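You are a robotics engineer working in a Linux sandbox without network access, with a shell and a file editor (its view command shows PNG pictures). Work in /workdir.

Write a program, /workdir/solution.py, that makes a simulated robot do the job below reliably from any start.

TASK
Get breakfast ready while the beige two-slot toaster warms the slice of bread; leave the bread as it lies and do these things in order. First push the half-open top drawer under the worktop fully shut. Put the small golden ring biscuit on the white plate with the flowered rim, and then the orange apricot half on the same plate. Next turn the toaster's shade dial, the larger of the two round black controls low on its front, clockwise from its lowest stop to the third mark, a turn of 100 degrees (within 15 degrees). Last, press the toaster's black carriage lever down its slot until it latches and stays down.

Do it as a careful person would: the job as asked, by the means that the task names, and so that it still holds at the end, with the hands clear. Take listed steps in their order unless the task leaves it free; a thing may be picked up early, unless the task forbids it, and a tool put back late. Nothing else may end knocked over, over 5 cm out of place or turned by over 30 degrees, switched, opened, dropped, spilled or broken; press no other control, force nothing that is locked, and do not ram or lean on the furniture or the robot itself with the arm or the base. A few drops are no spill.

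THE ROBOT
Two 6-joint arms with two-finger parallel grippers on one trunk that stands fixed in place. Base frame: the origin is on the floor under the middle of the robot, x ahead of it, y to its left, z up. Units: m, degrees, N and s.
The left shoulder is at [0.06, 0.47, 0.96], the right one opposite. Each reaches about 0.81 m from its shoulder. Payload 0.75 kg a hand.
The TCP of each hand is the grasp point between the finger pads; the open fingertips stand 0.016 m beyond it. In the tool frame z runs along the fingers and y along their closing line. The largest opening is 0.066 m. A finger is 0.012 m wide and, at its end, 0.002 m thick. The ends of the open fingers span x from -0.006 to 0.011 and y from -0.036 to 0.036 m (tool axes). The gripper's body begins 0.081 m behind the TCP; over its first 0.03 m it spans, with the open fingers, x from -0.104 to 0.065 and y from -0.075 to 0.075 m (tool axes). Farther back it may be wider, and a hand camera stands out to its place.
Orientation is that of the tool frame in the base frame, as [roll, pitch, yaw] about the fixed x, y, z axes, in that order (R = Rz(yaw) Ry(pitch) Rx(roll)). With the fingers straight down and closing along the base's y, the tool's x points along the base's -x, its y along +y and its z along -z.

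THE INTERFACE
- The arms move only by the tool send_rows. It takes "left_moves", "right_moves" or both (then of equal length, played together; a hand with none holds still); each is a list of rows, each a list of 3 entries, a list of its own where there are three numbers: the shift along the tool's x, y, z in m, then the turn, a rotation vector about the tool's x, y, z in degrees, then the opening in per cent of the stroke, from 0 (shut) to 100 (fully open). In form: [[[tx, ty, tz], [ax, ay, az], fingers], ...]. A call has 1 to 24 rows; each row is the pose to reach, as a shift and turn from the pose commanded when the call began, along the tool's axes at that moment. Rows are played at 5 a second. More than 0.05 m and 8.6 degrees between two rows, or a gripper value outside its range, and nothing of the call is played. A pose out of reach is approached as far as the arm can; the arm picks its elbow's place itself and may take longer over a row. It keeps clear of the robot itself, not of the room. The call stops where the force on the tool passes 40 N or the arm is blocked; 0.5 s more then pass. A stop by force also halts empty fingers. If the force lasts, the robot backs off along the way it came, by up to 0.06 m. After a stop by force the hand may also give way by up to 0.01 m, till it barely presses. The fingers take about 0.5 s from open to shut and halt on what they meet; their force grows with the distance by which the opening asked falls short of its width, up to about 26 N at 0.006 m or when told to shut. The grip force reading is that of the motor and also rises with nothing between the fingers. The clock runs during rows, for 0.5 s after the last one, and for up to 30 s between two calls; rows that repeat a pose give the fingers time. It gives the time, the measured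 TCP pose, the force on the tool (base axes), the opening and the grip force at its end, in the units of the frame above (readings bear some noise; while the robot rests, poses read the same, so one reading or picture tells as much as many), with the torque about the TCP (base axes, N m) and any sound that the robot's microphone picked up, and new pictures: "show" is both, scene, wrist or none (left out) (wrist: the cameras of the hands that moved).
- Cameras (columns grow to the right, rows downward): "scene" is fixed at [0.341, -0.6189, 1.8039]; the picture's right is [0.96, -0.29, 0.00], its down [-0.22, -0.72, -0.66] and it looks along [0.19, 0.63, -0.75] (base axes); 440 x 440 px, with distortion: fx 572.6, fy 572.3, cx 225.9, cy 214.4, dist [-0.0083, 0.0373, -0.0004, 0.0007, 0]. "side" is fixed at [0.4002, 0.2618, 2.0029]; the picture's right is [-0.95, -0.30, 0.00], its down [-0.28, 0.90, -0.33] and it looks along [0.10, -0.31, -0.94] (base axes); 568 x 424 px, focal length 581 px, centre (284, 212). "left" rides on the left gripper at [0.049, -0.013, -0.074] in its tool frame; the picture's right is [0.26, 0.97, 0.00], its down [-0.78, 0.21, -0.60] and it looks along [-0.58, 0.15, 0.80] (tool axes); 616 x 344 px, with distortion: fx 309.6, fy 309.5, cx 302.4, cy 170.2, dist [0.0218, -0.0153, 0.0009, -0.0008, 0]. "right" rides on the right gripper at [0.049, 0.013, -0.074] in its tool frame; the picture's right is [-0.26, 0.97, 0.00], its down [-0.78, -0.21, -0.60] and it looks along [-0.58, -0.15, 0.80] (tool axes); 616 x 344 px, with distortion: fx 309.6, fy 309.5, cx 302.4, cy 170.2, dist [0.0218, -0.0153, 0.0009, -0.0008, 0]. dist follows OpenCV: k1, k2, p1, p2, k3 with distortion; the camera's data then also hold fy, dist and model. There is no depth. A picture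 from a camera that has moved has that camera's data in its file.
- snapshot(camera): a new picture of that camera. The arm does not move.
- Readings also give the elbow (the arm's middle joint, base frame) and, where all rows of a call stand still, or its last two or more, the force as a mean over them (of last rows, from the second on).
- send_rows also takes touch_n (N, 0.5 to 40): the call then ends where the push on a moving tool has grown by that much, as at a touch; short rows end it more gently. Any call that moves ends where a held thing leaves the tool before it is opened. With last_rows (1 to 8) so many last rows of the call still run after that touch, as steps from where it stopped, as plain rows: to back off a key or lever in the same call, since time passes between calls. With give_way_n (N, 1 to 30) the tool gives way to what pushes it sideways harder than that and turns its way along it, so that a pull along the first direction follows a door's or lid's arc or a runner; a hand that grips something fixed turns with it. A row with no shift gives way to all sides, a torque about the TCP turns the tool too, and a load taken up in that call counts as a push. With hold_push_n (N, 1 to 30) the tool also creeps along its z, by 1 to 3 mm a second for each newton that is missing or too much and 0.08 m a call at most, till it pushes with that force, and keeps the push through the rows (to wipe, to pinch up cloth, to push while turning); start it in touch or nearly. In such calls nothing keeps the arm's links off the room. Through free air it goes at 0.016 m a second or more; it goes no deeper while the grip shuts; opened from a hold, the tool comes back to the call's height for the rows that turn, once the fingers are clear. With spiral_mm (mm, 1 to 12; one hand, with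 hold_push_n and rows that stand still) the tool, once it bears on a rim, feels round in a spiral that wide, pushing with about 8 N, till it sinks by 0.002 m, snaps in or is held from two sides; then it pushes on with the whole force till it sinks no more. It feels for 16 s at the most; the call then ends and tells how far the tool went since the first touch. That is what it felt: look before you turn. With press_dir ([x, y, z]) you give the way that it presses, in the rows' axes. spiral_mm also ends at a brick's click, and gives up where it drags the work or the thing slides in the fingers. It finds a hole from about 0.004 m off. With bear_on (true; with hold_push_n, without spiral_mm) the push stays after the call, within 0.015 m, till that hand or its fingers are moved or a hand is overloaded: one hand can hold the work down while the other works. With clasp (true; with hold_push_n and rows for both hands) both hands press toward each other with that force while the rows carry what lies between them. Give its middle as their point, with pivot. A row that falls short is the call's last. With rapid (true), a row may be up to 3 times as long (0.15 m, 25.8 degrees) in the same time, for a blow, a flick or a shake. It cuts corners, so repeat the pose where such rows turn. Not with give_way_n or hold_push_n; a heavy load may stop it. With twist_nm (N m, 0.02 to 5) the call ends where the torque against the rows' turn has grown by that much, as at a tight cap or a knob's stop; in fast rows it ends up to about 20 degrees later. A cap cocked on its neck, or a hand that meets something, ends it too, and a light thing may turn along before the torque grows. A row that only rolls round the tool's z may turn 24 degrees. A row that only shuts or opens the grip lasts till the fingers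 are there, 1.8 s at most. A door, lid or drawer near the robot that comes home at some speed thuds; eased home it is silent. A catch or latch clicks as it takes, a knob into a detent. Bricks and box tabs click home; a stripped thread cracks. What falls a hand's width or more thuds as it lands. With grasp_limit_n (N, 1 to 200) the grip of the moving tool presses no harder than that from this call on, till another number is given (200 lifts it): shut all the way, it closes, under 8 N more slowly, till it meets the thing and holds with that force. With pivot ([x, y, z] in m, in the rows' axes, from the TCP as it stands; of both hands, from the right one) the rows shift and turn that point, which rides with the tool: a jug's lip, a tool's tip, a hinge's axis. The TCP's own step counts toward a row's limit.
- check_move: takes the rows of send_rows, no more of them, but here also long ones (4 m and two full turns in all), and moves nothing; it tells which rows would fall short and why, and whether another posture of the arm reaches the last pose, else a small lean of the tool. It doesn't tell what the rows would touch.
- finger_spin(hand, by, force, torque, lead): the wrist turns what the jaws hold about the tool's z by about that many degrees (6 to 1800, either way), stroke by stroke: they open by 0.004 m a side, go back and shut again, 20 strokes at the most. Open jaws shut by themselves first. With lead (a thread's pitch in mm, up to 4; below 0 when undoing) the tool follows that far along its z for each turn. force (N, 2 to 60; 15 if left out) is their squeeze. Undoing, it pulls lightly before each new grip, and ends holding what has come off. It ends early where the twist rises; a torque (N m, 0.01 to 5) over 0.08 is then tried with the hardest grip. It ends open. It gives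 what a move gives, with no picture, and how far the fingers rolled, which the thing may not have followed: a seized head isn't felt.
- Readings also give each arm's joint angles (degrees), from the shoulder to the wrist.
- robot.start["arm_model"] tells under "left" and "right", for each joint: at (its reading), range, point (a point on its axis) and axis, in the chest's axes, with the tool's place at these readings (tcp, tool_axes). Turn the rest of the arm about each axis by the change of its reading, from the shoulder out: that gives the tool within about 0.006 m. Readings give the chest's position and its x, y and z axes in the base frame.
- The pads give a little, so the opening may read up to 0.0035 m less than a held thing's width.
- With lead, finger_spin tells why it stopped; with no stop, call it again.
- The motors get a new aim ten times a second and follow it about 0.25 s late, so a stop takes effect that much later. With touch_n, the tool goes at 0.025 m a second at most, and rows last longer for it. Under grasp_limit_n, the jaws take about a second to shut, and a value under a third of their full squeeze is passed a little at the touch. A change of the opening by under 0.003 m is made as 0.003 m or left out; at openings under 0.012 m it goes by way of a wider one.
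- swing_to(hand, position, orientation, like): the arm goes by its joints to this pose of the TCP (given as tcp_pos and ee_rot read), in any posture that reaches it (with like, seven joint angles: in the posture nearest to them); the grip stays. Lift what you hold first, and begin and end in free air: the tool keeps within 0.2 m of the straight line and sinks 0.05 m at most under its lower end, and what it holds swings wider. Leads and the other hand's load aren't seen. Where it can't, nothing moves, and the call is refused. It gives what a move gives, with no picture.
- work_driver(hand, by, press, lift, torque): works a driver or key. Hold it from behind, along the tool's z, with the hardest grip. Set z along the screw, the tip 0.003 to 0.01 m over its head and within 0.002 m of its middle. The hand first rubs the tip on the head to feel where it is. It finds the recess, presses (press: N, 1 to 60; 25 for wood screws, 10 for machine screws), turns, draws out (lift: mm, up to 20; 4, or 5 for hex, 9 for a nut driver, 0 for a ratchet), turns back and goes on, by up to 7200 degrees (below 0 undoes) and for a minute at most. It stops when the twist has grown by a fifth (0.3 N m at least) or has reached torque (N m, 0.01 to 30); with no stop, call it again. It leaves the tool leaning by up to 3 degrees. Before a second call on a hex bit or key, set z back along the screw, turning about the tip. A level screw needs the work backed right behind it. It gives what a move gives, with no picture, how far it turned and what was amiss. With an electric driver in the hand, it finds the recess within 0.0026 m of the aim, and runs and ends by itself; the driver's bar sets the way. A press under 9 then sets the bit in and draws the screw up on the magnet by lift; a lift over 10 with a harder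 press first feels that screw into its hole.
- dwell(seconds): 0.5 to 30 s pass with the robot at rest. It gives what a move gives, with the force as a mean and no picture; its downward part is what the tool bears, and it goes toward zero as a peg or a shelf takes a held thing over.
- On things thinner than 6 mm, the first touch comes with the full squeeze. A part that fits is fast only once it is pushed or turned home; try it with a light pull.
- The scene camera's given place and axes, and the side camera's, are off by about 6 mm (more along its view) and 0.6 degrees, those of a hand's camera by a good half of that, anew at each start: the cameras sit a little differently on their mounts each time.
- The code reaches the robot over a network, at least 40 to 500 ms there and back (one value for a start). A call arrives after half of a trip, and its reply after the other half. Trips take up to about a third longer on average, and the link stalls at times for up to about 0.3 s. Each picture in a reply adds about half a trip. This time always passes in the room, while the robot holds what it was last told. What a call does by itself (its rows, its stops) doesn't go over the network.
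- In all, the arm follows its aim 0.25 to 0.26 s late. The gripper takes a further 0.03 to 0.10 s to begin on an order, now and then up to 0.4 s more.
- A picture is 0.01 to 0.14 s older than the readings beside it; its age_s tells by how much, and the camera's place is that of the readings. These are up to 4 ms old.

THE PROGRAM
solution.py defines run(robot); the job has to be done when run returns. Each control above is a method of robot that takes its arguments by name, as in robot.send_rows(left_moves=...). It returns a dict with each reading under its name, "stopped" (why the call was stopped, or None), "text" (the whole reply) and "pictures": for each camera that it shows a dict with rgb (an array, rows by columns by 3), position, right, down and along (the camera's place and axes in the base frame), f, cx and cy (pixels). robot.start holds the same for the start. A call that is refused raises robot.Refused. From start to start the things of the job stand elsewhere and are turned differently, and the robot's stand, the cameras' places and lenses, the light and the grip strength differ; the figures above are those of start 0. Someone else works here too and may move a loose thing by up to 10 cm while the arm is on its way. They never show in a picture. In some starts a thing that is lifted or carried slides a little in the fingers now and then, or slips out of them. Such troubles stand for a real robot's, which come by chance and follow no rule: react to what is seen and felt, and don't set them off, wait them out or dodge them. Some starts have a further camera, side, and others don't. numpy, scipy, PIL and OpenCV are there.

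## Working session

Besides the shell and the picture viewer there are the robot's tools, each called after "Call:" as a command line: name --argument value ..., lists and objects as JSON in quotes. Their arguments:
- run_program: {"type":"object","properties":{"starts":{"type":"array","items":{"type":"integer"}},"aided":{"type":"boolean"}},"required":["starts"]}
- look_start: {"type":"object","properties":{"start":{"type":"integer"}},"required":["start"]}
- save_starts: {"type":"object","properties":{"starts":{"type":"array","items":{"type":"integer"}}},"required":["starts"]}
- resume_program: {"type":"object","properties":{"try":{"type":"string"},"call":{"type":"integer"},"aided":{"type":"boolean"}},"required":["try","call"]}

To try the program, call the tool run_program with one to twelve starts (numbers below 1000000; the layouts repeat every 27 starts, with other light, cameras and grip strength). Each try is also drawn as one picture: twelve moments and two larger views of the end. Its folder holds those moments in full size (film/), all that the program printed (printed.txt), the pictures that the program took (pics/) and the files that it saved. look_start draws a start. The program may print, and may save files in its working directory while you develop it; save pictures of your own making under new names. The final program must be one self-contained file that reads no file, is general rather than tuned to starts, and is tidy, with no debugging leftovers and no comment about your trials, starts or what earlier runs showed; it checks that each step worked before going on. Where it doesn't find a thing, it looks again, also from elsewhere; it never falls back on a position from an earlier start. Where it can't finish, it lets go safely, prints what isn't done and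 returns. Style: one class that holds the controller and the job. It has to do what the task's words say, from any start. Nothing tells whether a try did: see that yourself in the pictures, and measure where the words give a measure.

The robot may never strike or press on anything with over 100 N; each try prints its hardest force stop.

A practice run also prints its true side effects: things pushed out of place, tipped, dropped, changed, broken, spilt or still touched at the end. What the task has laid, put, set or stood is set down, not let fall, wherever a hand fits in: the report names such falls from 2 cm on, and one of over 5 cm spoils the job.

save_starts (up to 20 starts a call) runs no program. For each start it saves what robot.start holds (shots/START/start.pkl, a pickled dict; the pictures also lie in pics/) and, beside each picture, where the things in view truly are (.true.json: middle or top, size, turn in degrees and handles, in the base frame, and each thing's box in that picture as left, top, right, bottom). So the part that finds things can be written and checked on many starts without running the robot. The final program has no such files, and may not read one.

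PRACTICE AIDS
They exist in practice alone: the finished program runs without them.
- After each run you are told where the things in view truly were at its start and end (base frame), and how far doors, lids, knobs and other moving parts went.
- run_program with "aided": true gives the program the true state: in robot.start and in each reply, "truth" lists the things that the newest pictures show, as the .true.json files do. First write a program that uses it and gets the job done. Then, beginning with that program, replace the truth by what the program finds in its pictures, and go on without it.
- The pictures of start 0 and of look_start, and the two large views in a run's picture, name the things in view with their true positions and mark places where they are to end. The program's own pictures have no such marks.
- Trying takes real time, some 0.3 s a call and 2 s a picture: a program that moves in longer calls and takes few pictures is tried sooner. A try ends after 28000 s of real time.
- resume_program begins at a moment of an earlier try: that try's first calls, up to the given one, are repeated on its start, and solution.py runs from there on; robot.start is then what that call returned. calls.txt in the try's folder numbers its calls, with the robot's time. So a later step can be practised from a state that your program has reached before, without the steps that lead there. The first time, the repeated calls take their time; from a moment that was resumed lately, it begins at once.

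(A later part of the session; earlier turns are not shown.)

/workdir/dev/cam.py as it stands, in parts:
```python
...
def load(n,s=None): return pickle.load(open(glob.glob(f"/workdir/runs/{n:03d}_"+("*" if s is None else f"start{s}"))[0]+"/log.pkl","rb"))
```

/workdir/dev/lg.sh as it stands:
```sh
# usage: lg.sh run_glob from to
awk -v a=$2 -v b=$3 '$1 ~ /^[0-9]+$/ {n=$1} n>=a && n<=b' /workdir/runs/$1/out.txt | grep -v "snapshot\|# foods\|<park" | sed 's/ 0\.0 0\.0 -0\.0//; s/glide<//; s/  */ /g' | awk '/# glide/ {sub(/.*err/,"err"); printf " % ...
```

```bash
cd /workdir; sed -n 870,1190p solution.py
```

```text
        best = Record(merit=-1, gap=-1)
        for swerve, tilt in product(range(-most, most + 1, 10), range(35, 68, 2)):
            heading = bearing(spot - arm.shoulder) + swerve
            axes = hand_axes(heading, tilt)
            place = spot + np.interp(tilt, [35, 60], [0.001, 0.007]) * toward(heading) - axes @ TIP
            if not self.excess(arm, place + 0.02 * UP, axes).any():
                gap = self.clearance(arm, place, axes, opening)
                merit = min(gap, 0.01) - 0.0001 * (tilt + abs(swerve))
                if merit > best.merit:
                    best = Record(spot=spot, place=place, axes=axes, heading=heading, tilt=tilt,
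                                  opening=opening, gap=gap, merit=merit)
        return best

    def plate_stance(self, arm, origin):
        """The best stance in the plate's well, clear of other food and near this one's origin."""
        stances = [Record(merit=-1, gap=-1)]
        for radius, heading in product((0.032, 0.044), range(0, 360, 20)):
            spot = np.r_[self.plate[:2], TOP + PLATE_FLOOR] + radius * toward(heading)
            if all(apart(spot, self.plate + taken) > 0.062 for taken in self.taken):
                stances.append(self.stance(arm, spot, RELEASE))
                stances[-1].merit -= 0.3 * radius + 0.1 * apart(spot, origin)
        return max(stances, key=lambda stance: stance.merit)

    def relay_stance(self, arm):
        """The best stance beside the plate from where the other hand can take the food on."""
        other = self.left if arm is self.right else self.right
        stances = [Record(merit=-1, gap=-1)]
        for inset, aside in product((0.028, 0.04), np.arange(0.1, 0.2, 0.01)):
            spot = np.array([self.edge + inset, self.plate[1] + arm.side * aside, TOP])
            if apart(spot, self.plate) > PLATE_RADIUS + 0.04:
                both = [self.stance(other, spot + error, STROKE)
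                        for error in ((0, 0.02, 0), (0, -0.02, 0), (0.008, 0, 0))]
                both.append(self.stance(arm, spot, RELEASE))
                both[-1].gap, both[-1].merit = min(s.gap for s in both), min(s.merit for s in both)
                stances.append(both[-1])
        return max(stances, key=lambda stance: stance.merit)

    def goal(self, arm, origin):
        """Where this hand is to set a food down: on the plate, else beside it. May be None."""
        onto, beside = self.plate_stance(arm, origin), self.relay_stance(arm)
        choices = (onto, -0.002), (beside, 0.004), (onto, -0.012), (beside, -0.003)
        return next((stance for stance, least_gap in choices if stance.gap > least_gap), None)

    def sight_plate(self, arm):
        """Finds the plate exactly with this arm's camera."""
        for swerve in (0, 15, -15):
            heading = bearing(self.plate - arm.shoulder) + swerve
            view = self.look_at(arm, self.plate, heading, 0.3, 42, 25)
            plate = self.plate_in(view, self.plate, 0.12)
            if plate is not None:
                return plate
        return None

    def sight_food(self, arm, kind, rough):
        """The middle of the food's underside and the worktop's height, by this arm; or None.

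        Two views side by side also tell whether it lies higher, as on the plate's rim.
        """
        heading, middle = bearing(rough - arm.shoulder), MIDDLE[kind] * UP
        views = (self.look_at(arm, rough, heading, 0.2, steepness, 28, arm.side * aside)
                 for steepness, aside in ((44, -0.07), (44, 0.015), (52, 0.07), (58, -0.03)))
        pair = list(islice(views, 2))
        spot = np.r_[rough[:2], self.level_near(pair, rough) or TOP]
        seen = list(islice(((view.place, place) for view in chain(pair, views)
                            if (place := self.food_near(view, kind, spot, 0.05)) is not None), 2))
        if not seen:
            return None
        cameras, places = np.swapaxes(seen, 0, 1)
        if len(seen) > 1:
            place, misses = crossing(cameras, unit(places + middle - cameras))
            if misses.max() < 0.002 and 0.008 < (place - middle - spot)[2] < 0.03:
                return Record(place=place - middle, level=spot[2], raised=True)
        if apart(places[0], places[-1]) > 0.01:
            return None
        return Record(place=places.mean(axis=0), level=spot[2], raised=False)

    def pick(self, arm, kind, food, stance):
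        """Takes the food by its sides. False if it is no longer there, or not held.

        The fingertips go down till they touch the worktop, which also tells its exact height.
        """
        place, axes = stance.place + food - stance.spot, stance.axes
        hover = hand_axes(stance.heading, min(stance.tilt, 50))
        back = 0.035 * UP - 0.045 * toward(stance.heading) + (axes - hover) @ TIP
        self.glide(arm, place + back, hover)
        seen = self.food_near(self.look(arm), kind, food, 0.018)
        if seen is None or abs(across := (seen - food) @ axes[:, 1]) > 0.007:
            return False
        if stance.opening < arm.opening:
            self.fingers(arm, stance.opening)
        place = place + across * axes[:, 1]
        if not (self.glide(arm, place + 0.012 * UP, axes, 0.012)
                and self.glide(arm, place - 0.003 * UP, axes, 0.004, touching=True)):
            return False
        width = self.fingers(arm, 0, GENTLE)
        if width < LEAST_WIDTH:
            self.fingers(arm, stance.opening)
            return False
        arm.load = Record(width=width, rise=self.pose(arm)[0][2] - stance.place[2])
        covered = PLATE_RADIUS + 0.038 - apart(food, self.plate)
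        if covered > 0 and stance.spot[2] < TOP + 0.014:  # out from under the rim
            self.shift(arm, covered * toward(bearing(food - self.plate)) + 0.004 * UP, 0.01)
        return True

    def carry(self, arm, stance):
        """Takes the food up, just high enough, and over a stance. False if it is lost or caught."""
        start, start_axes = self.pose(arm)
        over_rim = apart(np.linspace(start, stance.spot), self.plate).min() < PLATE_RADIUS + 0.04
        level = (TOP + arm.load.rise + 0.012 + over_rim * PLATE_RIM) * UP
        for place, axes, step in ((start, start_axes, 0.01), (stance.place, stance.axes, 0.015)):
            above = place * [1, 1, 0] + level - (axes @ TIP) * UP
            if not (self.glide(arm, above, axes, step) and self.width(arm) > LEAST_WIDTH
                    and self.pose(arm)[0][2] > above[2] - 0.013):
                return False
        return True

    def put(self, arm, place, axes):
        """Lowers the food from this pose till it all but touches, frees it and rises."""
        tip = place + axes @ TIP
        ground = np.interp(apart(tip, self.plate), *PLATE_PROFILE)
        place = place + (TOP + ground - tip[2]) * UP
        place[2] += arm.load.rise + 0.003 + max(0, -self.clearance(arm, place, axes, RELEASE))
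        for _ in range(2):
            if self.width(arm) > LEAST_WIDTH and self.pose(arm)[0][2] > place[2] + 0.003:
                self.glide(arm, place, axes, 0.004, touching=True)
        self.fingers(arm, arm.load.width + 0.014, GENTLE)
        arm.load = None
        self.shift(arm, 0.035 * UP - 0.01 * axes[:, 2], 0.01)

    def nudge(self, arm, food):
        """Strokes a leaning food off the plate's rim with the shut fingers. False if it cannot."""
        away = toward(bearing(food.place - self.plate))
        rim = np.r_[self.plate[:2], TOP + PLATE_RIM + 0.005] + PLATE_RADIUS * away
        stance = self.stance(arm, rim, 0, 60)
        if stance.gap < 0:
            return False
        place = rim + (food.level - TOP) * UP - stance.axes @ TIP
        self.fingers(arm, 0)
        return all(self.glide(arm, place + out * away + up * UP, stance.axes, 0.01)
                   for out, up in ((-0.03, 0.04), (-0.03, 0), (0.02, 0), (0.02, 0.04)))

    def move_food(self, arm, kind, offset, grip):
        """One try at the food at this offset from the plate. False if there is no way to it."""
        rough = self.plate + offset
        nearer = np.r_[rough[:2], TOP] - 0.015 * toward(bearing(rough - arm.shoulder))
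        if self.stance(arm, nearer, grip.opening, grip.swerve).gap < grip.hope:
            return False
        sightings, plate = self.plate_sightings(), self.sight_plate(arm)
        if plate is None:
            return True
        self.plate = plate
        food = self.sight_food(arm, kind, plate + offset)
        if self.plate_moved(sightings):
            return True
        if food is None:
            return False
        if food.raised and PLATE_RADIUS < apart(food.place, plate) < PLATE_RADIUS + 0.03:
            return self.nudge(arm, food)
        grasp = self.stance(arm, food.place + (TOP - food.level) * UP, grip.opening, grip.swerve)
        goal = self.goal(arm, food.place)
        if grasp.gap < grip.gap or goal is None:
            return False
        if self.pick(arm, kind, food.place, grasp):
            there = self.carry(arm, goal)
            if there and self.plate_moved(sightings):
                goal = self.goal(arm, food.place) or grasp
                there = self.carry(arm, goal)
            self.put(arm, *((goal.place, goal.axes) if there else self.pose(arm)))
        return True

    def serve(self, kind):
        """Puts a food on the plate, by way of the other hand if need be."""
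        if self.toaster is None:
            self.find_toaster()
        food = self.overview(kind)
        for _ in range(12):
            offset = food.place - self.plate
            for grip, arm in product(GRIPS, self.arms_near(self.plate)):
                tried = self.move_food(arm, kind, offset, grip)
                self.park(arm)
                if tried:
                    break
            food = self.overview(kind)
            margin = 0.015 if tried else 0.003  # the rim will do if neither hand can better that
            if apart(food.on_rim, self.plate) < PLATE_RADIUS - margin:
                return
        raise RuntimeError(f'the {kind} did not get onto the plate')

    # ---- The toaster

    def find_toaster(self):
        """Roughly finds the toaster's controls, and so the arm that is to work them."""
        for variant, arm in product((0, 1, -1, 2), (self.right, self.left)):
            if variant:
                self.survey(arm, SURVEY[3:], variant)
            self.toaster = self.toaster_in(arm.views)
            if self.toaster:
                self.toaster_arm = self.arms_near(self.toaster.dial)[0]
                return
        raise RuntimeError('the toaster is not in sight')

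    def front_view(self, arm, swerve, steepness, height=0.05):
        front = self.toaster.dial + 0.02 * np.cross(UP, self.toaster.inward) + height * UP
        return self.look_at(arm, front, bearing(self.toaster.inward) + swerve, 0.23, steepness, 42)

    def sight_toaster(self, arm):
        """Finds the toaster's controls exactly, from close by."""
        for steepness in (15, 22, 10):
            toaster = self.toaster_in([self.front_view(arm, -arm.side * swerve, steepness)
                                       for swerve in (25, 10, -5)])
            if toaster:
                self.toaster = toaster
                return
        raise RuntimeError("the toaster's controls are not in sight")

    def dial_pose(self, standoff, roll=0):
        """The pose with the fingertips round the dial, drawn back and rolled about its axis."""
        inward, spin = self.toaster.inward, turn(roll * self.toaster.inward)
        return (self.toaster.dial + spin @ (0.0075 * UP - (0.013 + standoff) * inward),
                spin @ hand_axes(bearing(inward), 57))

    def read_dial(self, arm):
        """Faces the dial from close by, takes its place anew and gives where its mark points."""
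        for standoff in (0.04, 0.06, 0.05):
            self.glide(arm, *self.dial_pose(standoff))
            view = self.look(arm)
            for knob in self.knobs_in(view):
                place = self.on_plane(view, knob.pixel, self.toaster.dial, self.toaster.inward)[0]
                if norm(place - self.toaster.dial) < 0.015:
                    self.toaster.dial = place
                    angle = self.pointer_in(view, knob)
                    if angle is not None:
                        return (angle + 55) % 360 - 55
            self.sight_toaster(arm)
        raise RuntimeError("the dial's mark cannot be seen")

    def set_dial(self):
        """Turns the dial in short strokes, reading its mark after each."""
        arm = self.toaster_arm
        self.sight_toaster(arm)
        self.swing(arm, *self.dial_pose(0.08))
        for _ in range(9):
            missing = SHADE - self.read_dial(arm)
            if abs(missing) < 6:
                return
            stroke = missing / np.ceil(abs(missing) / 40)
            rolls = np.linspace(-stroke / 2, stroke / 2, 9) + 0.08 * abs(stroke) * arm.side
            self.fingers(arm, 2 * DIAL_WIDTH)
            self.glide(arm, *self.dial_pose(0.02, rolls[0]))
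            if self.glide(arm, *self.dial_pose(0, rolls[0]), step=0.006):
                if self.fingers(arm, 0, FIRM) > 0.7 * DIAL_WIDTH:
                    self.follow(arm, [self.dial_pose(0, roll) for roll in rolls[1:]], touching=True)
                self.fingers(arm, 2 * DIAL_WIDTH)
            self.shift(arm, -0.025 * self.toaster.inward, 0.01)
            self.fingers(arm, STROKE)
        raise RuntimeError('the dial does not come to its mark')

    def sight_paddle(self, arm):
        for swerve, steepness in ((0, 5), (12, 12), (-10, 0), (20, 5)):
            paddle = self.paddle_in(self.front_view(arm, -arm.side * swerve, steepness, 0.08))
            if paddle is not None:
                return paddle
        raise RuntimeError('the lever is not in sight')

    def press_lever(self):
        """Pushes the paddle down with the shut fingertips till it stays down."""
        arm = self.toaster_arm
        raised = None
        for patience in (2, 4, 6, 6):
            self.sight_toaster(arm)
            paddle, inward = self.sight_paddle(arm), self.toaster.inward
            raised = paddle[2] if raised is None else raised
            if raised - paddle[2] > 0.055:
                return
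            axes = hand_axes(bearing(inward) - 15 * arm.side, 62)
            place = paddle + 0.005 * inward + 0.022 * UP - axes @ TIP
            self.swing(arm, place - 0.08 * inward, axes)
            self.fingers(arm, 0)
            self.glide(arm, place, axes, 0.015)
            self.press(arm, -0.11 * UP, patience)
            self.shift(arm, 0.012 * UP, 0.006)
            self.shift(arm, 0.02 * UP - 0.08 * inward)
            self.fingers(arm, STROKE)
        raise RuntimeError('the lever does not stay down')

    # ---- The job

    def prepare(self):
        for arm in self.arms:
            self.calibrate(arm)
        self.align()

    def clear_hands(self):
        for arm in self.arms:
            try:
                if arm.load:
                    self.put(arm, *self.pose(arm))
                self.park(arm)
            except (RuntimeError, self.robot.Refused) as trouble:
                print(f'The {arm.name} hand is not back in its place: {trouble}')

    def work(self):
        steps = {'shutting the drawer': self.shut_drawer,
                 'the biscuit onto the plate': lambda: self.serve(BISCUIT),
                 'the apricot onto the plate': lambda: self.serve(APRICOT),
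                 'setting the dial': self.set_dial,
                 'pressing the lever': self.press_lever}
        try:
            self.prepare()
            for name in list(steps):
                steps[name]()
                del steps[name]
        except (RuntimeError, self.robot.Refused) as trouble:
            print(f'Stopped: {trouble}. Not done: {", ".join(steps)}.')
        self.clear_hands()
        if not steps:
            print('Breakfast is ready.')


def run(robot):
    Breakfast(robot).work()
```

```bash
cd /workdir/dev; cat lf.sh; cat mk.sh; ls; ls ../runs/038_start72245; wc ../runs/038_start72245/out.txt; grep -n -i "pick\|fingers" ../runs/038_start72245/out.txt | head -60
```

```text
# usage: lf.sh run from to : only the food part, compact
sh /workdir/dev/lg.sh $1 ${2:-0} ${3:-9999} 400 | grep -v "plate_sightings\|width<\|look_at\|level_near\|# stance\|calibrate\|shut_drawer\|set_dial\|press_lever\|survey\|read_dial\|toaster_in\|paddle_in\|edge_in\|handle_in\|# press" | sed 's/ 0\.000[0-9] 0\.0 -0\.0//; s/ 0\.0 0\.0 -0\.0//; s/ flor\[[^]]*\]\/0//; s/ tilt / t/' | cut -c1-${4:-150}
cd /workdir; cat dev/src/*.py dev/hook.py > solution.py; python3 -c "import solution"; rm -rf __pycache__
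D.pkl
DV.pkl
FV.pkl
a.png
ba.py
ba_4_0_right.pkl
ba_4_7_right.pkl
ba_4_9_right.pkl
cal.py
cam.py
e1.py
e2.py
e3.py
e4.py
e5.py
e6.py
e7.py
exp1.py
exp_grip.py
exp_grip2.py
exp_grip3.py
exp_slip.py
final_36.py
final_candidate_30.py
goalmap.py
hook.py
kin.py
lf.sh
lg.sh
lib0.py
lib1.py
m_scene_0.png
m_scene_1.png
m_scene_2.png
m_side_0.png
m_side_1.png
m_side_2.png
mk.sh
mont.py
off.py
plot.py
show.py
sm.py
src
src_v18
src_v21
src_v25
src_v29
src_v36
summ.py
t1.py
t10.py
t11.py
t12.py
t13.py
t14.py
t15.py
t16.py
t17.py
t18.py
t19.py
t2.py
t20.py
t21.py
t22.py
t23.py
t24.py
t25.py
t26.py
t27.py
t28.py
t29.py
t3.py
t30.py
t31.py
t32.py
t33.py
t34.py
t35.py
t36.py
t37.py
t38.py
t39.py
t4.py
t40.py
t41.py
t42.py
t43.py
t44.py
t45.py
t46.py
t47.py
t48.py
t49.py
t5.py
t50.py
t51.py
t52.py
t53.py
t54.py
t6.py
t7.py
t8.py
t9.py
v4211.png
v72245.png
z.py
calls.txt
film
film.png
log.pkl
out.txt
pics
printed.txt
solution.py
track.pkl
  385  5493 34039 ../runs/038_start72245/out.txt
41:56 r steady<fingers<shut_drawer [ 361.5 -204.1  867.5] tilt 71.9 F [-1. -1. -9.] w 0.0659 0.0 0.09 0.0 -0.0
42:57 r fingers<shut_drawer [ 362.  -204.8  867.2] tilt 71.6 F [ -1.  -2. -12.] w 0.0 16.7 0.09 0.0 -0.0
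67:79 r steady<fingers<park<shut_drawer [ 437.  -237.2  835.9] tilt 73.4 F [-1. -2. -7.] w 0.0 16.8 0.0 0.0 -0.0
68:80 r fingers<park<shut_drawer [ 437.  -237.2  835.9] tilt 73.4 F [-2. -1.  2.] w 0.0659 0.0 0.0 0.0 -0.0
107:109 l glide<pick [636.3 337.6 959.1] tilt 34.8 F [ 5. -1.  6.] w 0.0659 0.0 0.0 0.0 -0.0
109:111 snapshot {'camera': 'left'} snapshot<look<pick
111:112 l glide<pick [679.4 325.5 938.2] tilt 35.1 F [-23.   3.  -3.] w 0.0659 0.1 0.0 0.0 -0.0 ring[684 327 915]/0
113:113 l glide<pick [681.9 326.8 928.8] tilt 35.6 F [ 4. -1. 12.] w 0.0659 0.1 0.0 0.0 -0.0 ring[684 327 915]/0
115:114 l steady<fingers<pick [681.8 326.8 930.5] tilt 35.4 F [-13.   2.  -5.] w 0.0659 0.1 0.0 0.0 -0.0 ring[684 327 915]/0
116:115 l fingers<pick [682.9 326.5 931.3] tilt 35.8 F [ 7. -1.  1.] w 0.0441 4.5 0.0 0.0 -0.0 ring[684 327 916]/0
117:116 l width<fingers<pick [683.  326.5 932.4] tilt 35.9 F [ 7. -1. -1.] w 0.0441 4.2 0.0 0.0 -0.0 ring[684 327 916]/0
118:   # pick True
133:126 l steady<fingers<put [636.  146.5 939.4] tilt 34.8 F [-6.  2. -4.] w 0.0441 4.1 0.0 0.0 -0.0 ring[638 147 921]/1
134:127 l fingers<put [636.  146.5 939.9] tilt 34.8 F [-4.  2. -3.] w 0.058 0.2 0.0 0.0 -0.0 ring[637 147 920]/0
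139:130 l steady<fingers<park [ 561.2  189.7 1022.8] tilt 34.9 F [-5.  3. -6.] w 0.058 0.0 0.0 0.0 -0.0
140:131 l fingers<park [ 561.2  189.8 1024.4] tilt 35.0 F [-4.  1. -5.] w 0.0659 0.1 0.0 0.0 -0.0
170:148 l glide<pick [563.9 -56.  958.2] tilt 49.4 F [-2.  4.  5.] w 0.0659 0.1 0.0 0.0 -0.0
172:150 snapshot {'camera': 'left'} snapshot<look<pick
174:151 l glide<pick [593.  -89.6 937.2] tilt 61.4 F [-11.  11.   2.] w 0.0659 0.0 0.0 0.0 -0.0 apri[596 -88 918]/0
176:152 l glide<pick [592.7 -90.7 927.4] tilt 61.8 F [ 10. -12.   9.] w 0.0657 0.0 0.0 0.0 -0.0 apri[596 -88 918]/0
178:153 l steady<fingers<pick [592.6 -91.  928.8] tilt 61.9 F [ 15. -15.   2.] w 0.0659 0.1 0.0 0.0 -0.0 apri[596 -88 918]/0
179:154 l fingers<pick [594.7 -91.1 939.5] tilt 63.0 F [ 14. -14.   2.] w 0.0149 0.0 0.0 0.0 -0.0 apri[593 -86 918]/1 STOP  in row 1 (left hand): the held thing left the tool; the commanded pose is now the measured one
180:155 l steady<fingers<pick [594.7 -91.5 941.7] tilt 63.2 F [-16.  15.  -2.] w 0.0 0.0 0.0 0.0 -0.0 apri[592 -86 918]/0
181:156 l steady<fingers<pick [595.4 -92.2 952.2] tilt 63.9 F [-2.  1.  1.] w 0.0 0.0 0.0 0.0 -0.0 apri[592 -86 918]/0
182:157 l fingers<pick [594.9 -91.8 947.3] tilt 63.5 F [-8.  8. -2.] w 0.0659 0.0 0.0 0.0 -0.0 apri[592 -86 918]/0
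183:   # pick False
214:176 l glide<pick [559.1 -54.6 963. ] tilt 49.8 F [ 4. -4.  6.] w 0.0659 0.0 0.0 0.0 -0.0
216:178 snapshot {'camera': 'left'} snapshot<look<pick
218:179 l glide<pick [587.7 -84.8 940.7] tilt 59.0 F [-22.  24.  -0.] w 0.0659 0.0 0.0 0.0 -0.0 apri[592 -86 918]/0
220:180 l glide<pick [586.4 -86.5 928.5] tilt 60.0 F [ 6. -6.  9.] w 0.0659 0.1 0.0 0.0 -0.0 apri[592 -86 918]/0
222:181 l steady<fingers<pick [586.3 -86.4 928.7] tilt 59.9 F [ 6. -6.  0.] w 0.0659 0.1 0.0 0.0 -0.0 apri[592 -86 918]/0
223:182 l fingers<pick [586.1 -87.1 929.8] tilt 60.1 F [ 15. -15.   1.] w 0.0376 3.1 0.0 0.0 -0.0 apri[590 -87 919]/0
224:183 l width<fingers<pick [586.  -87.1 928.8] tilt 60.1 F [ 19. -19.   0.] w 0.0378 2.9 0.0 0.0 -0.0 apri[590 -87 919]/0
225:   # pick True
240:193 l steady<fingers<put [646.   86.6 935.7] tilt 36.8 F [-4.  2. -4.] w 0.0376 2.9 0.0 0.0 -0.0 apri[646  89 926]/22
241:194 l fingers<put [646.6  87.1 934.7] tilt 36.8 F [ 25. -18.   5.] w 0.0514 0.0 0.0 0.0 -0.0 apri[643  91 923]/0
246:197 l steady<fingers<park [ 574.   134.6 1013.2] tilt 36.7 F [-3.  1. -6.] w 0.0514 0.1 0.0 0.0 -0.0
247:198 l fingers<park [ 574.4  134.6 1013.9] tilt 36.8 F [ 2. -1. -3.] w 0.0655 0.1 0.0 0.0 -0.0
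266:214 r steady<fingers<set_dial [ 640.  -147.7  955. ] tilt 56.9 F [ 2.  1. -1.] w 0.0659 0.2 0.0 0.0 -0.0
267:215 r fingers<set_dial [ 639.9 -148.   954.9] tilt 56.9 F [ 5.  2. -1.] w 0.0428 0.0 0.0 0.0 -0.0
272:218 r steady<fingers<set_dial [ 678.  -144.1  953. ] tilt 58.5 F [-15. -12.  -4.] w 0.0428 0.0 0.0 0.0 -0.0
273:219 r fingers<set_dial [ 680.1 -147.8  953.9] tilt 58.8 F [18. 14.  1.] w 0.0235 13.3 0.0 0.1 -0.0
274:220 r width<fingers<set_dial [ 680.3 -147.5  954. ] tilt 58.9 F [17. 13.  1.] w 0.0235 12.7 0.0 0.1 -0.0
276:222 r steady<fingers<set_dial [ 679.6 -150.1  954.2] tilt 58.1 F [ 1. -1. -2.] w 0.0235 13.4 0.0 33.6 -0.0
277:223 r fingers<set_dial [ 679.3 -149.9  953.9] tilt 58.0 F [-3. -3. -4.] w 0.0445 0.1 0.0 33.6 -0.0
280:225 r steady<fingers<set_dial [ 654.1 -149.6  949. ] tilt 57.8 F [ 3.  0. -2.] w 0.0445 0.1 0.0 33.6 -0.0
281:226 r fingers<set_dial [ 655.  -150.1  950.3] tilt 58.3 F [3. 0. 1.] w 0.0659 0.1 0.0 33.6 -0.0
286:230 r steady<fingers<set_dial [ 640.4 -149.   958.2] tilt 57.3 F [9. 6. 0.] w 0.0659 0.0 0.0 33.6 -0.0
287:231 r fingers<set_dial [ 640.  -148.1  957.7] tilt 57.2 F [ 7.  6. -1.] w 0.043 0.1 0.0 33.6 -0.0
292:234 r steady<fingers<set_dial [ 678.2 -145.8  955.5] tilt 58.9 F [-10.  -8.  -5.] w 0.043 0.0 0.0 33.6 -0.0
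293:235 r fingers<set_dial [ 678.4 -146.1  956. ] tilt 59.1 F [-16. -13.   0.] w 0.0233 12.6 0.0 33.5 -0.0
294:236 r width<fingers<set_dial [ 678.3 -146.4  955.9] tilt 59.1 F [-13. -14.   0.] w 0.0233 13.0 0.0 33.5 -0.0
296:238 r steady<fingers<set_dial [ 678.3 -150.2  956.1] tilt 57.9 F [7. 6. 0.] w 0.0233 12.8 0.0 66.8 -0.0
297:239 r fingers<set_dial [ 678.4 -150.2  956.2] tilt 58.0 F [1. 1. 0.] w 0.0443 0.0 0.0 66.8 -0.0
300:241 r steady<fingers<set_dial [ 653.7 -151.7  951.4] tilt 57.7 F [ 0. -1. -3.] w 0.0443 0.1 0.0 66.8 -0.0
301:242 r fingers<set_dial [ 653.8 -151.7  951.8] tilt 57.7 F [ 1. -1. -2.] w 0.0659 0.1 0.0 66.8 -0.0
306:246 r steady<fingers<set_dial [ 639.4 -150.2  957.7] tilt 57.1 F [-9. -7. -5.] w 0.0659 0.1 0.0 66.8 -0.0
307:247 r fingers<set_dial [ 639.5 -150.   958.2] tilt 57.1 F [-6. -6. -4.] w 0.0449 0.1 0.0 66.8 -0.0
312:250 r steady<fingers<set_dial [ 679.4 -146.4  956.4] tilt 59.0 F [6. 5. 0.] w 0.043 0.1 0.0 66.8 -0.0
313:251 r fingers<set_dial [ 679.1 -146.7  956.6] tilt 58.4 F [-16. -14.  -1.] w 0.0235 12.9 0.0 67.0 -0.0
```

```bash
cd /workdir/dev; cat hook.py 2>/dev/null | head -120; cat sm.py
```

```text
import pickle as _pk, time as _tm, traceback as _tb
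np.set_printoptions(suppress=True,linewidth=200)
class Spy:
    def __init__(s,robot):
        s._r=robot; s.start=robot.start; s.Refused=robot.Refused; s.log=[('start',{},robot.start,None)]; s.job=None; s.out=open('out.txt','w')
    def __getattr__(s,name):
        f=getattr(s._r,name)
        def call(**kw):
            import sys
            fr=sys._getframe(1); tags=[]
            while fr and fr.f_code.co_name not in('run','work'): tags+=[n for n in[fr.f_code.co_name] if n not in('_follow2','g','play','follow','<lambda>','serve','move_food','prepare','move','insist','aim_at')]; fr=fr.f_back
            rep=f(**kw); j=s.job
            s.log.append((name,kw,rep,(tags,{a.name:(a.errors.copy(),a.aim.copy(),a.base.copy()) for a in j.arms})))
            h=kw.get('hand') or ('left' if 'left_moves' in kw else 'right' if 'right_moves' in kw else None)
            if h:
                a=getattr(j,h); q=np.array(rep[h+'_joint angles'])[JOINTS]; p,R,_=j.forward(a,q+a.errors[:6]); p=p+a.base
                extra=[l[:90] for l in rep['text'].split('\n') if not l.startswith(('left','right','chest','time','stops so'))]
                if rep['stopped']: extra=['STOP '+rep['stopped'].replace('the force on the tool passed its limit at','F').replace(' (the readings are from after the stop); the commanded pose is now the measured one','').replace('stopped','')[:160]]
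                tr=[t['now'] for t in rep.get('truth',[]) if t['name'] in('toaster lever','toaster browning dial','top right sink run drawer')]
                tr+=[t['name'][:4]+str((np.array(t['centre'])*1e3).round().astype(int))+'/%d'%t.get('tilt',0) for t in rep.get('truth',[]) if (t['name'] in MIDDLE and np.linalg.norm(p-t['centre'])<.06 or 'floral' in t['name'] and 'let_go' in tags)]
                print(len(s.log)-1,h[0],'<'.join(tags),(p*1e3).round(1),'tilt',round(np.degrees(np.arccos(-R[2,2])),1),'F',np.round(rep[h+'_force']),'w',rep[h+'_gripper_width'],rep[h+'_finger_force'],*tr,*extra,file=s.out)
            elif name!='dwell': print(len(s.log)-1,name,kw,'<'.join(tags),file=s.out)
            return rep
        return call
def dbg(*a): print('   #',*[np.round(x,4) if isinstance(x,(np.ndarray,float)) else x for x in a],file=SPY.out)
def _fmt(x):
    if isinstance(x,Record): return '{'+' '.join(k+'='+_fmt(v) for k,v in vars(x).items() if k in('kind','place','level','on_rim','gap','dial','inward','name'))+(' h%.0f t%.0f'%(bearing(x.axes[:,2]),np.degrees(np.arccos(-x.axes[2,2]))) if hasattr(x,'gap') and hasattr(x,'axes') else '')+'}'
    if isinstance(x,(list,tuple)): return '['+' '.join(map(_fmt,x))+']'
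    if isinstance(x,(np.ndarray,float)): return str(np.round(x,4))
    return str(x)
def _wrap(name):
    f=getattr(Breakfast,name)
    def g(s,*a,**k):
        import sys
        r=f(s,*a,**k)
        if sys._getframe(1).f_code.co_name not in('plate_stance','relay_stance'): print('   #',name,_fmt(r),*(['goal',(a[1]*1e3).round(1),'err',((s.pose(a[0])[0]-a[1])*1e3).round(1)] if name=='glide' else []),file=SPY.out)
        return r
    setattr(Breakfast,name,g)
for _n in 'glide press handle_in edge_in toaster_in overview stance plate_stance relay_stance sight_plate sight_food level_near foods read_dial paddle_in pick plate_sightings carry nudge'.split(): _wrap(_n)
_follow=Breakfast.follow; TRACK=[]
def _follow2(s,arm,poses,touching=False):
    lags=arm.lags.copy(); q0=s.joints(arm); r=_follow(s,arm,poses,touching); q=s.joints(arm)
    TRACK.append((len(SPY.log)-1,arm.name,touching or not r,lags,q0,s.solve(arm,*poses[-1],q),q,arm.aim.copy(),len(poses))); return r
Breakfast.follow=_follow2
def experiment(job): job.work()
def run(robot):
    global SPY
    SPY=Spy(robot); SPY.job=job=Breakfast(SPY)
    try: experiment(job)
    except Exception: print(_tb.format_exc()[-200:]); _tb.print_exc(file=SPY.out)
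    finally:
        SPY.out.close(); _pk.dump(TRACK,open('track.pkl','wb')); _pk.dump(SPY.log,open('log.pkl','wb'))
import sys,glob,re
for n in sys.argv[1:]:
  for d in sorted(glob.glob(f'/workdir/runs/{int(n):03d}_*')):
    t=open(d+'/out.txt').read(); ev=[]
    for l in t.split('\n'):
        l=l.strip()
        if l.startswith('# overview'): ev.append('O')
        elif l.startswith('# sight_plate None'): ev.append('noplate')
        elif l.startswith('# sight_food None'): ev.append('nofood')
        elif 'DROP' in l: ev.append('DROP')
        elif l.startswith('# nudge'): ev.append('N' if 'True' in l else 'nudgeFAIL')
        elif l.startswith('# pick'): ev.append('P' if 'True' in l else 'pickFAIL')
        elif l.startswith('# carry'): ev.append('C' if 'True' in l else 'carryFAIL')
        elif l.startswith('# read_dial'): ev.append('%.0f'%float(l.split()[-1]))
        elif l.startswith('# press'): ev.append('X')
        elif l.startswith('# glide False'): ev.append('glideFAIL')
        elif l.startswith('# paddle_in None'): ev.append('nopaddle')
        elif 'left the tool' in l or 'left the' in l: ev.append('SLIP')
        elif 'STOP' in l: ev.append('s')
    print(d[-10:],' '.join(ev).replace('s s','ss').replace('s s','ss'))
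```

```bash
cd /workdir/dev; cat > u1.py <<'EOF'
import pickle,numpy as np,sys
np.set_printoptions(suppress=True,linewidth=200,precision=2)
log=pickle.load(open(f'/workdir/runs/{sys.argv[1]}/log.pkl','rb'))
J=[0,1,3,4,5,6]
for i in range(int(sys.argv[2]),int(sys.argv[3])+1):
    name,kw,rep,extra=log[i]
    if name in('snapshot',): continue
    h='left'
    q=np.array(rep[h+'_joint angles'])[J]
    aim=extra[1][h][1]
    if name=='swing_to': aim=np.array(kw['like'])[J]
    print(i,name,'t',rep['time'],'q',q,'aim',aim,'q-aim',q-aim,'tcp',np.array(rep[h+'_tcp_pos'])*1e3,(rep['stopped'] or '')[:40])
EOF
python3 u1.py 038_start72245 148 158;echo; python3 u1.py 038_start72245 176 186
```

```text
148 send_rows t 192.7 q [44.9 52.9 38.   3.7 39.1  0.1] aim [45.14 52.55 37.76  3.43 38.42  0.39] q-aim [-0.24  0.35  0.24  0.27  0.68 -0.29] tcp [570.3 -49.8 961. ] 
149 dwell t 194.0 q [44.9 52.9 38.   3.7 39.   0.1] aim [45.14 52.55 37.76  3.43 38.42  0.39] q-aim [-0.24  0.35  0.24  0.27  0.58 -0.29] tcp [570.4 -50.  960.7] 
151 send_rows t 196.3 q [45.1 64.1 26.7  3.3 27.2  0.5] aim [45.21 63.4  26.19  3.24 26.98  0.59] q-aim [-0.11  0.7   0.51  0.06  0.22 -0.09] tcp [601.2 -80.9 939.9] 
152 send_rows t 198.1 q [45.1 64.3 28.4  3.9 24.9  0.1] aim [45.17 63.42 29.46  3.65 24.52  0.5 ] q-aim [-0.07  0.88 -1.06  0.25  0.38 -0.4 ] tcp [601.7 -81.3 930.9] 
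153 swing_to t 199.2 q [45.1 64.2 28.4  4.1 24.9 -0.1] aim [45.04 62.38 27.86  3.85 24.81  0.06] q-aim [ 0.06  1.82  0.54  0.25  0.09 -0.16] tcp [601.7 -81.8 931.9] 
154 send_rows t 203.3 q [45.  63.9 27.6  4.  24.9  0. ] aim [45.04 62.38 27.86  3.85 24.81  0.06] q-aim [-0.04  1.52 -0.26  0.15  0.09 -0.06] tcp [603.5 -82.  942.5] stopped in row 1 (left hand): the held t
155 swing_to t 204.3 q [45.  63.8 27.5  4.2 24.9 -0.2] aim [44.98 62.06 27.01  3.95 24.73 -0.04] q-aim [ 0.02  1.74  0.49  0.25  0.17 -0.16] tcp [603.4 -82.3 945.1] 
156 swing_to t 205.3 q [45.  63.7 26.1  4.2 25.7 -0.1] aim [44.98 61.92 26.92  4.15 24.76 -0.24] q-aim [ 0.02  1.78 -0.82  0.05  0.94  0.14] tcp [603.9 -83.  954.4] 
157 send_rows t 206.7 q [45.  63.7 26.8  4.2 25.4 -0.2] aim [44.98 61.92 26.92  4.15 24.76 -0.24] q-aim [ 0.02  1.78 -0.12  0.05  0.64  0.04] tcp [603.6 -82.5 950. ] 
158 send_rows t 207.9 q [45.  59.3 37.1  4.  21.3 -0.1] aim [44.95 34.24 69.77  5.07  8.79 -1.11] q-aim [  0.05  25.06 -32.67  -1.07  12.51   1.01] tcp [596.3 -73.7 937. ] stopped in row 3 (left hand): the force 

176 send_rows t 230.8 q [45.1 50.8 41.3  3.7 37.5  0.2] aim [45.31 49.71 42.76  3.39 36.28  0.47] q-aim [-0.21  1.09 -1.46  0.31  1.22 -0.27] tcp [565.6 -48.2 965.6] 
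177 dwell t 232.0 q [45.1 50.9 41.3  3.7 37.4  0.2] aim [45.31 49.71 42.76  3.39 36.28  0.47] q-aim [-0.21  1.19 -1.46  0.31  1.12 -0.27] tcp [565.7 -48.3 963.7] 
179 send_rows t 234.3 q [45.2 62.  28.8  2.9 29.6  0.8] aim [45.37 61.18 28.9   3.23 28.5   0.63] q-aim [-0.17  0.82 -0.1  -0.33  1.1   0.17] tcp [595.9 -76.2 943.8] 
180 send_rows t 236.3 q [45.3 61.6 32.5  3.3 25.3 -0.2] aim [45.41 61.54 32.13  3.72 25.91  0.17] q-aim [-0.11  0.06  0.37 -0.42 -0.61 -0.37] tcp [595.2 -77.5 930.5] 
181 swing_to t 237.3 q [45.3 61.6 32.4  3.3 25.5 -0.2] aim [45.3  59.61 32.21  3.3  24.95 -0.25] q-aim [0.   1.99 0.19 0.   0.55 0.05] tcp [595.2 -77.4 931.5] 
182 send_rows t 240.3 q [45.3 61.6 32.3  3.7 25.4 -0.5] aim [45.3  59.61 32.21  3.3  24.95 -0.25] q-aim [ 0.    1.99  0.09  0.4   0.45 -0.25] tcp [594.3 -78.4 932.8] 
183 send_rows t 241.3 q [45.3 61.6 32.5  3.7 25.2 -0.6] aim [45.3  59.61 32.21  3.3  24.95 -0.25] q-aim [ 0.    1.99  0.29  0.4   0.25 -0.35] tcp [594.3 -78.5 932. ] 
184 send_rows t 243.1 q [45.3 60.7 26.8  3.  31.2  0. ] aim [45.3  58.11 26.34  3.32 31.14 -0.28] q-aim [ 0.    2.59  0.46 -0.32  0.06  0.28] tcp [594.5 -78.2 972.3] 
185 send_rows t 244.1 q [45.3 60.7 26.7  3.  31.3  0. ] aim [45.3  58.11 26.34  3.32 31.14 -0.28] q-aim [ 0.    2.59  0.36 -0.32  0.16  0.28] tcp [594.6 -78.4 972.8] 
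186 send_rows t 247.8 q [32.  56.3 24.7  3.5 61.4  0.2] aim [31.69 55.38 24.75  3.62 61.11 -0.14] q-aim [ 0.31  0.92 -0.05 -0.12  0.29  0.34] tcp [648.7  89.7 966. ] 
```

```bash
cd /workdir/dev; cat > u2.py <<'EOF'
import glob,re,numpy as np
np.set_printoptions(suppress=True,linewidth=200,precision=1)
rows=[]
for d in sorted(glob.glob('/workdir/runs/0[23]*/out.txt')):
    L=[l for l in open(d).read().split('\n') if l and not l.startswith('   #')]
    def P(l):
        m=re.search(r'\[\s*(-?[\d.]+)\s+(-?[\d.]+)\s+(-?[\d.]+)\s*\] tilt ([\d.]+)',l); return np.array([float(x) for x in m.groups()]) if m else None
    for i,l in enumerate(L):
        if ' steady<fingers<pick' in l and 'glide<pick' in L[i-1] and i+1<len(L) and ' fingers<pick' in L[i+1]:
            a,b,c=P(L[i-1]),P(l),P(L[i+1])
            w=float(re.search(r' w ([\d.]+)',L[i+1]).group(1))
            if w>0.052: continue
            rows.append((d.split('/')[-2],l.split()[1],a[3],b[2]-a[2],c[2]-b[2],w,'STOP' in L[i-1],'STOP' in L[i+1]))
print(len(rows))
A=np.array([r[2:6] for r in rows])
for lo,hi in((0,40),(40,52),(52,90)):
    m=(A[:,0]>=lo)&(A[:,0]<hi); t=A[m,1]+A[m,2]
    print(lo,hi,m.sum(),'rise pct',np.percentile(t,[5,25,50,75,95,100]),'fails',(A[m,3]<0.024).sum())
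for r in rows:
    if r[3]+r[4]>4 or r[5]<0.024: print(r[0],r[1],'tilt',r[2],'steady %.1f close %.1f'%r[3:5],r[5:])
EOF
python3 u2.py
```

```text
347
0 40 201 rise pct [0.2 0.7 1.2 2.  4.3 7.5] fails 27
40 52 41 rise pct [0.2 0.7 1.2 2.1 3.2 6.6] fails 1
52 90 105 rise pct [-0.7  0.4  1.4  2.7  6.3 12.1] fails 1
023_start27 l tilt 67.8 steady 7.9 close 1.0 (0.0356, False, False)
023_start34 l tilt 64.0 steady 0.4 close 3.7 (0.0332, False, False)
024_start39 l tilt 34.9 steady -0.2 close 0.4 (0.0152, False, False)
024_start39 l tilt 34.6 steady -1.6 close 2.0 (0.0, False, False)
024_start39 l tilt 34.6 steady 0.6 close 0.8 (0.0, False, False)
024_start39 l tilt 35.0 steady 0.7 close 1.8 (0.0, False, False)
024_start41 r tilt 39.3 steady 1.0 close 4.7 (0.033, False, False)
024_start42 l tilt 61.4 steady 3.2 close 2.2 (0.0359, False, False)
025_start46 l tilt 34.9 steady 0.0 close 3.6 (0.0081, False, False)
026_start47 l tilt 61.8 steady 1.2 close 6.1 (0.0367, False, False)
026_start51 l tilt 35.5 steady 0.0 close 3.8 (0.015, False, False)
026_start51 l tilt 35.4 steady -1.0 close 4.4 (0.015, False, False)
026_start51 l tilt 35.5 steady 2.1 close 2.2 (0.0146, False, False)
026_start51 l tilt 35.2 steady 0.7 close 4.9 (0.0146, False, False)
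026_start51 l tilt 35.3 steady 0.2 close 5.3 (0.0139, False, False)
026_start54 l tilt 67.4 steady 1.4 close 5.4 (0.035, False, False)
026_start56 l tilt 35.7 steady 2.1 close 2.4 (0.0175, False, False)
026_start56 l tilt 35.7 steady 4.3 close 1.7 (0.0178, False, False)
026_start56 l tilt 35.6 steady 2.0 close 4.8 (0.0164, False, False)
026_start56 l tilt 35.7 steady 0.9 close 3.4 (0.0154, False, False)
026_start56 l tilt 35.8 steady 1.4 close 2.7 (0.0175, False, False)
026_start56 l tilt 35.7 steady 0.5 close 3.0 (0.0154, False, False)
026_start56 l tilt 35.5 steady -0.7 close 3.6 (0.0154, False, False)
026_start56 l tilt 35.8 steady 3.0 close 0.3 (0.014, False, False)
026_start56 l tilt 46.0 steady 1.0 close 0.3 (0.0, False, False)
027_start10240 l tilt 61.7 steady 1.5 close 4.3 (0.0352, False, False)
027_start2517 l tilt 61.8 steady 5.1 close 1.3 (0.03, False, False)
027_start700007 l tilt 59.4 steady 0.2 close 4.9 (0.0314, False, False)
028_start54 l tilt 67.9 steady 2.9 close 1.9 (0.0338, False, False)
028_start58 l tilt 35.1 steady 0.6 close 4.2 (0.0378, False, False)
028_start59 l tilt 59.8 steady 2.0 close 2.6 (0.0331, False, False)
028_start60 l tilt 47.1 steady 1.8 close 4.8 (0.0394, False, False)
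028_start60 l tilt 59.8 steady 3.0 close 3.6 (0.0313, False, False)
028_start61 l tilt 59.7 steady 4.2 close -0.1 (0.0348, False, False)
029_start65 l tilt 35.4 steady 0.2 close 4.4 (0.0378, False, False)
031_start2254 l tilt 63.5 steady 0.5 close 3.6 (0.0318, False, False)
031_start2472 l tilt 61.5 steady 0.7 close 3.6 (0.0351, False, False)
031_start871 l tilt 59.8 steady 2.7 close 2.0 (0.0347, False, False)
032_start217 l tilt 35.3 steady 1.3 close 6.2 (0.0106, False, False)
032_start217 l tilt 35.2 steady 0.4 close 0.8 (0.0106, False, False)
032_start217 l tilt 35.2 steady 0.3 close 0.4 (0.0106, False, False)
032_start217 l tilt 35.5 steady 0.5 close 0.4 (0.0106, False, False)
032_start217 l tilt 35.5 steady -0.2 close 0.7 (0.0106, False, False)
032_start217 l tilt 35.5 steady -0.2 close 0.7 (0.0106, False, False)
032_start217 l tilt 35.3 steady -0.4 close 0.7 (0.0106, False, False)
032_start217 l tilt 35.4 steady 1.7 close 0.7 (0.0106, False, False)
032_start217 l tilt 35.1 steady 0.2 close 0.4 (0.0106, False, False)
038_start72245 l tilt 61.8 steady 1.4 close 10.7 (0.0149, False, True)
```

```bash
cd /workdir; python3 - <<'EOF'
import glob,re
used={int(re.search(r'start(\d+)',d).group(1)) for d in glob.glob('runs/*_start*')}
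fin=[int(re.search(r'start(\d+)',d).group(1)) for d in glob.glob('runs/03[67]_start*')]
have={s%27 for s in fin}
miss=[l for l in range(27) if l not in have]
print(len(fin),'missing layouts',miss)
rest=[l for l in range(27) if l in have]
pick=(miss+rest[::2])[:12]
out=[27*(5003+2711*i)+l for i,l in enumerate(pick)]
print(out,[s in used for s in out])
EOF
cmp solution.py dev/final_36.py && echo final
```

```text
24 missing layouts [0, 1, 2, 3, 4, 9, 10, 12]
[135081, 208279, 281477, 354675, 427873, 501075, 574273, 647472, 720662, 793861, 867062, 940262] [False, False, False, False, False, False, False, False, False, False, False, False]
final
```

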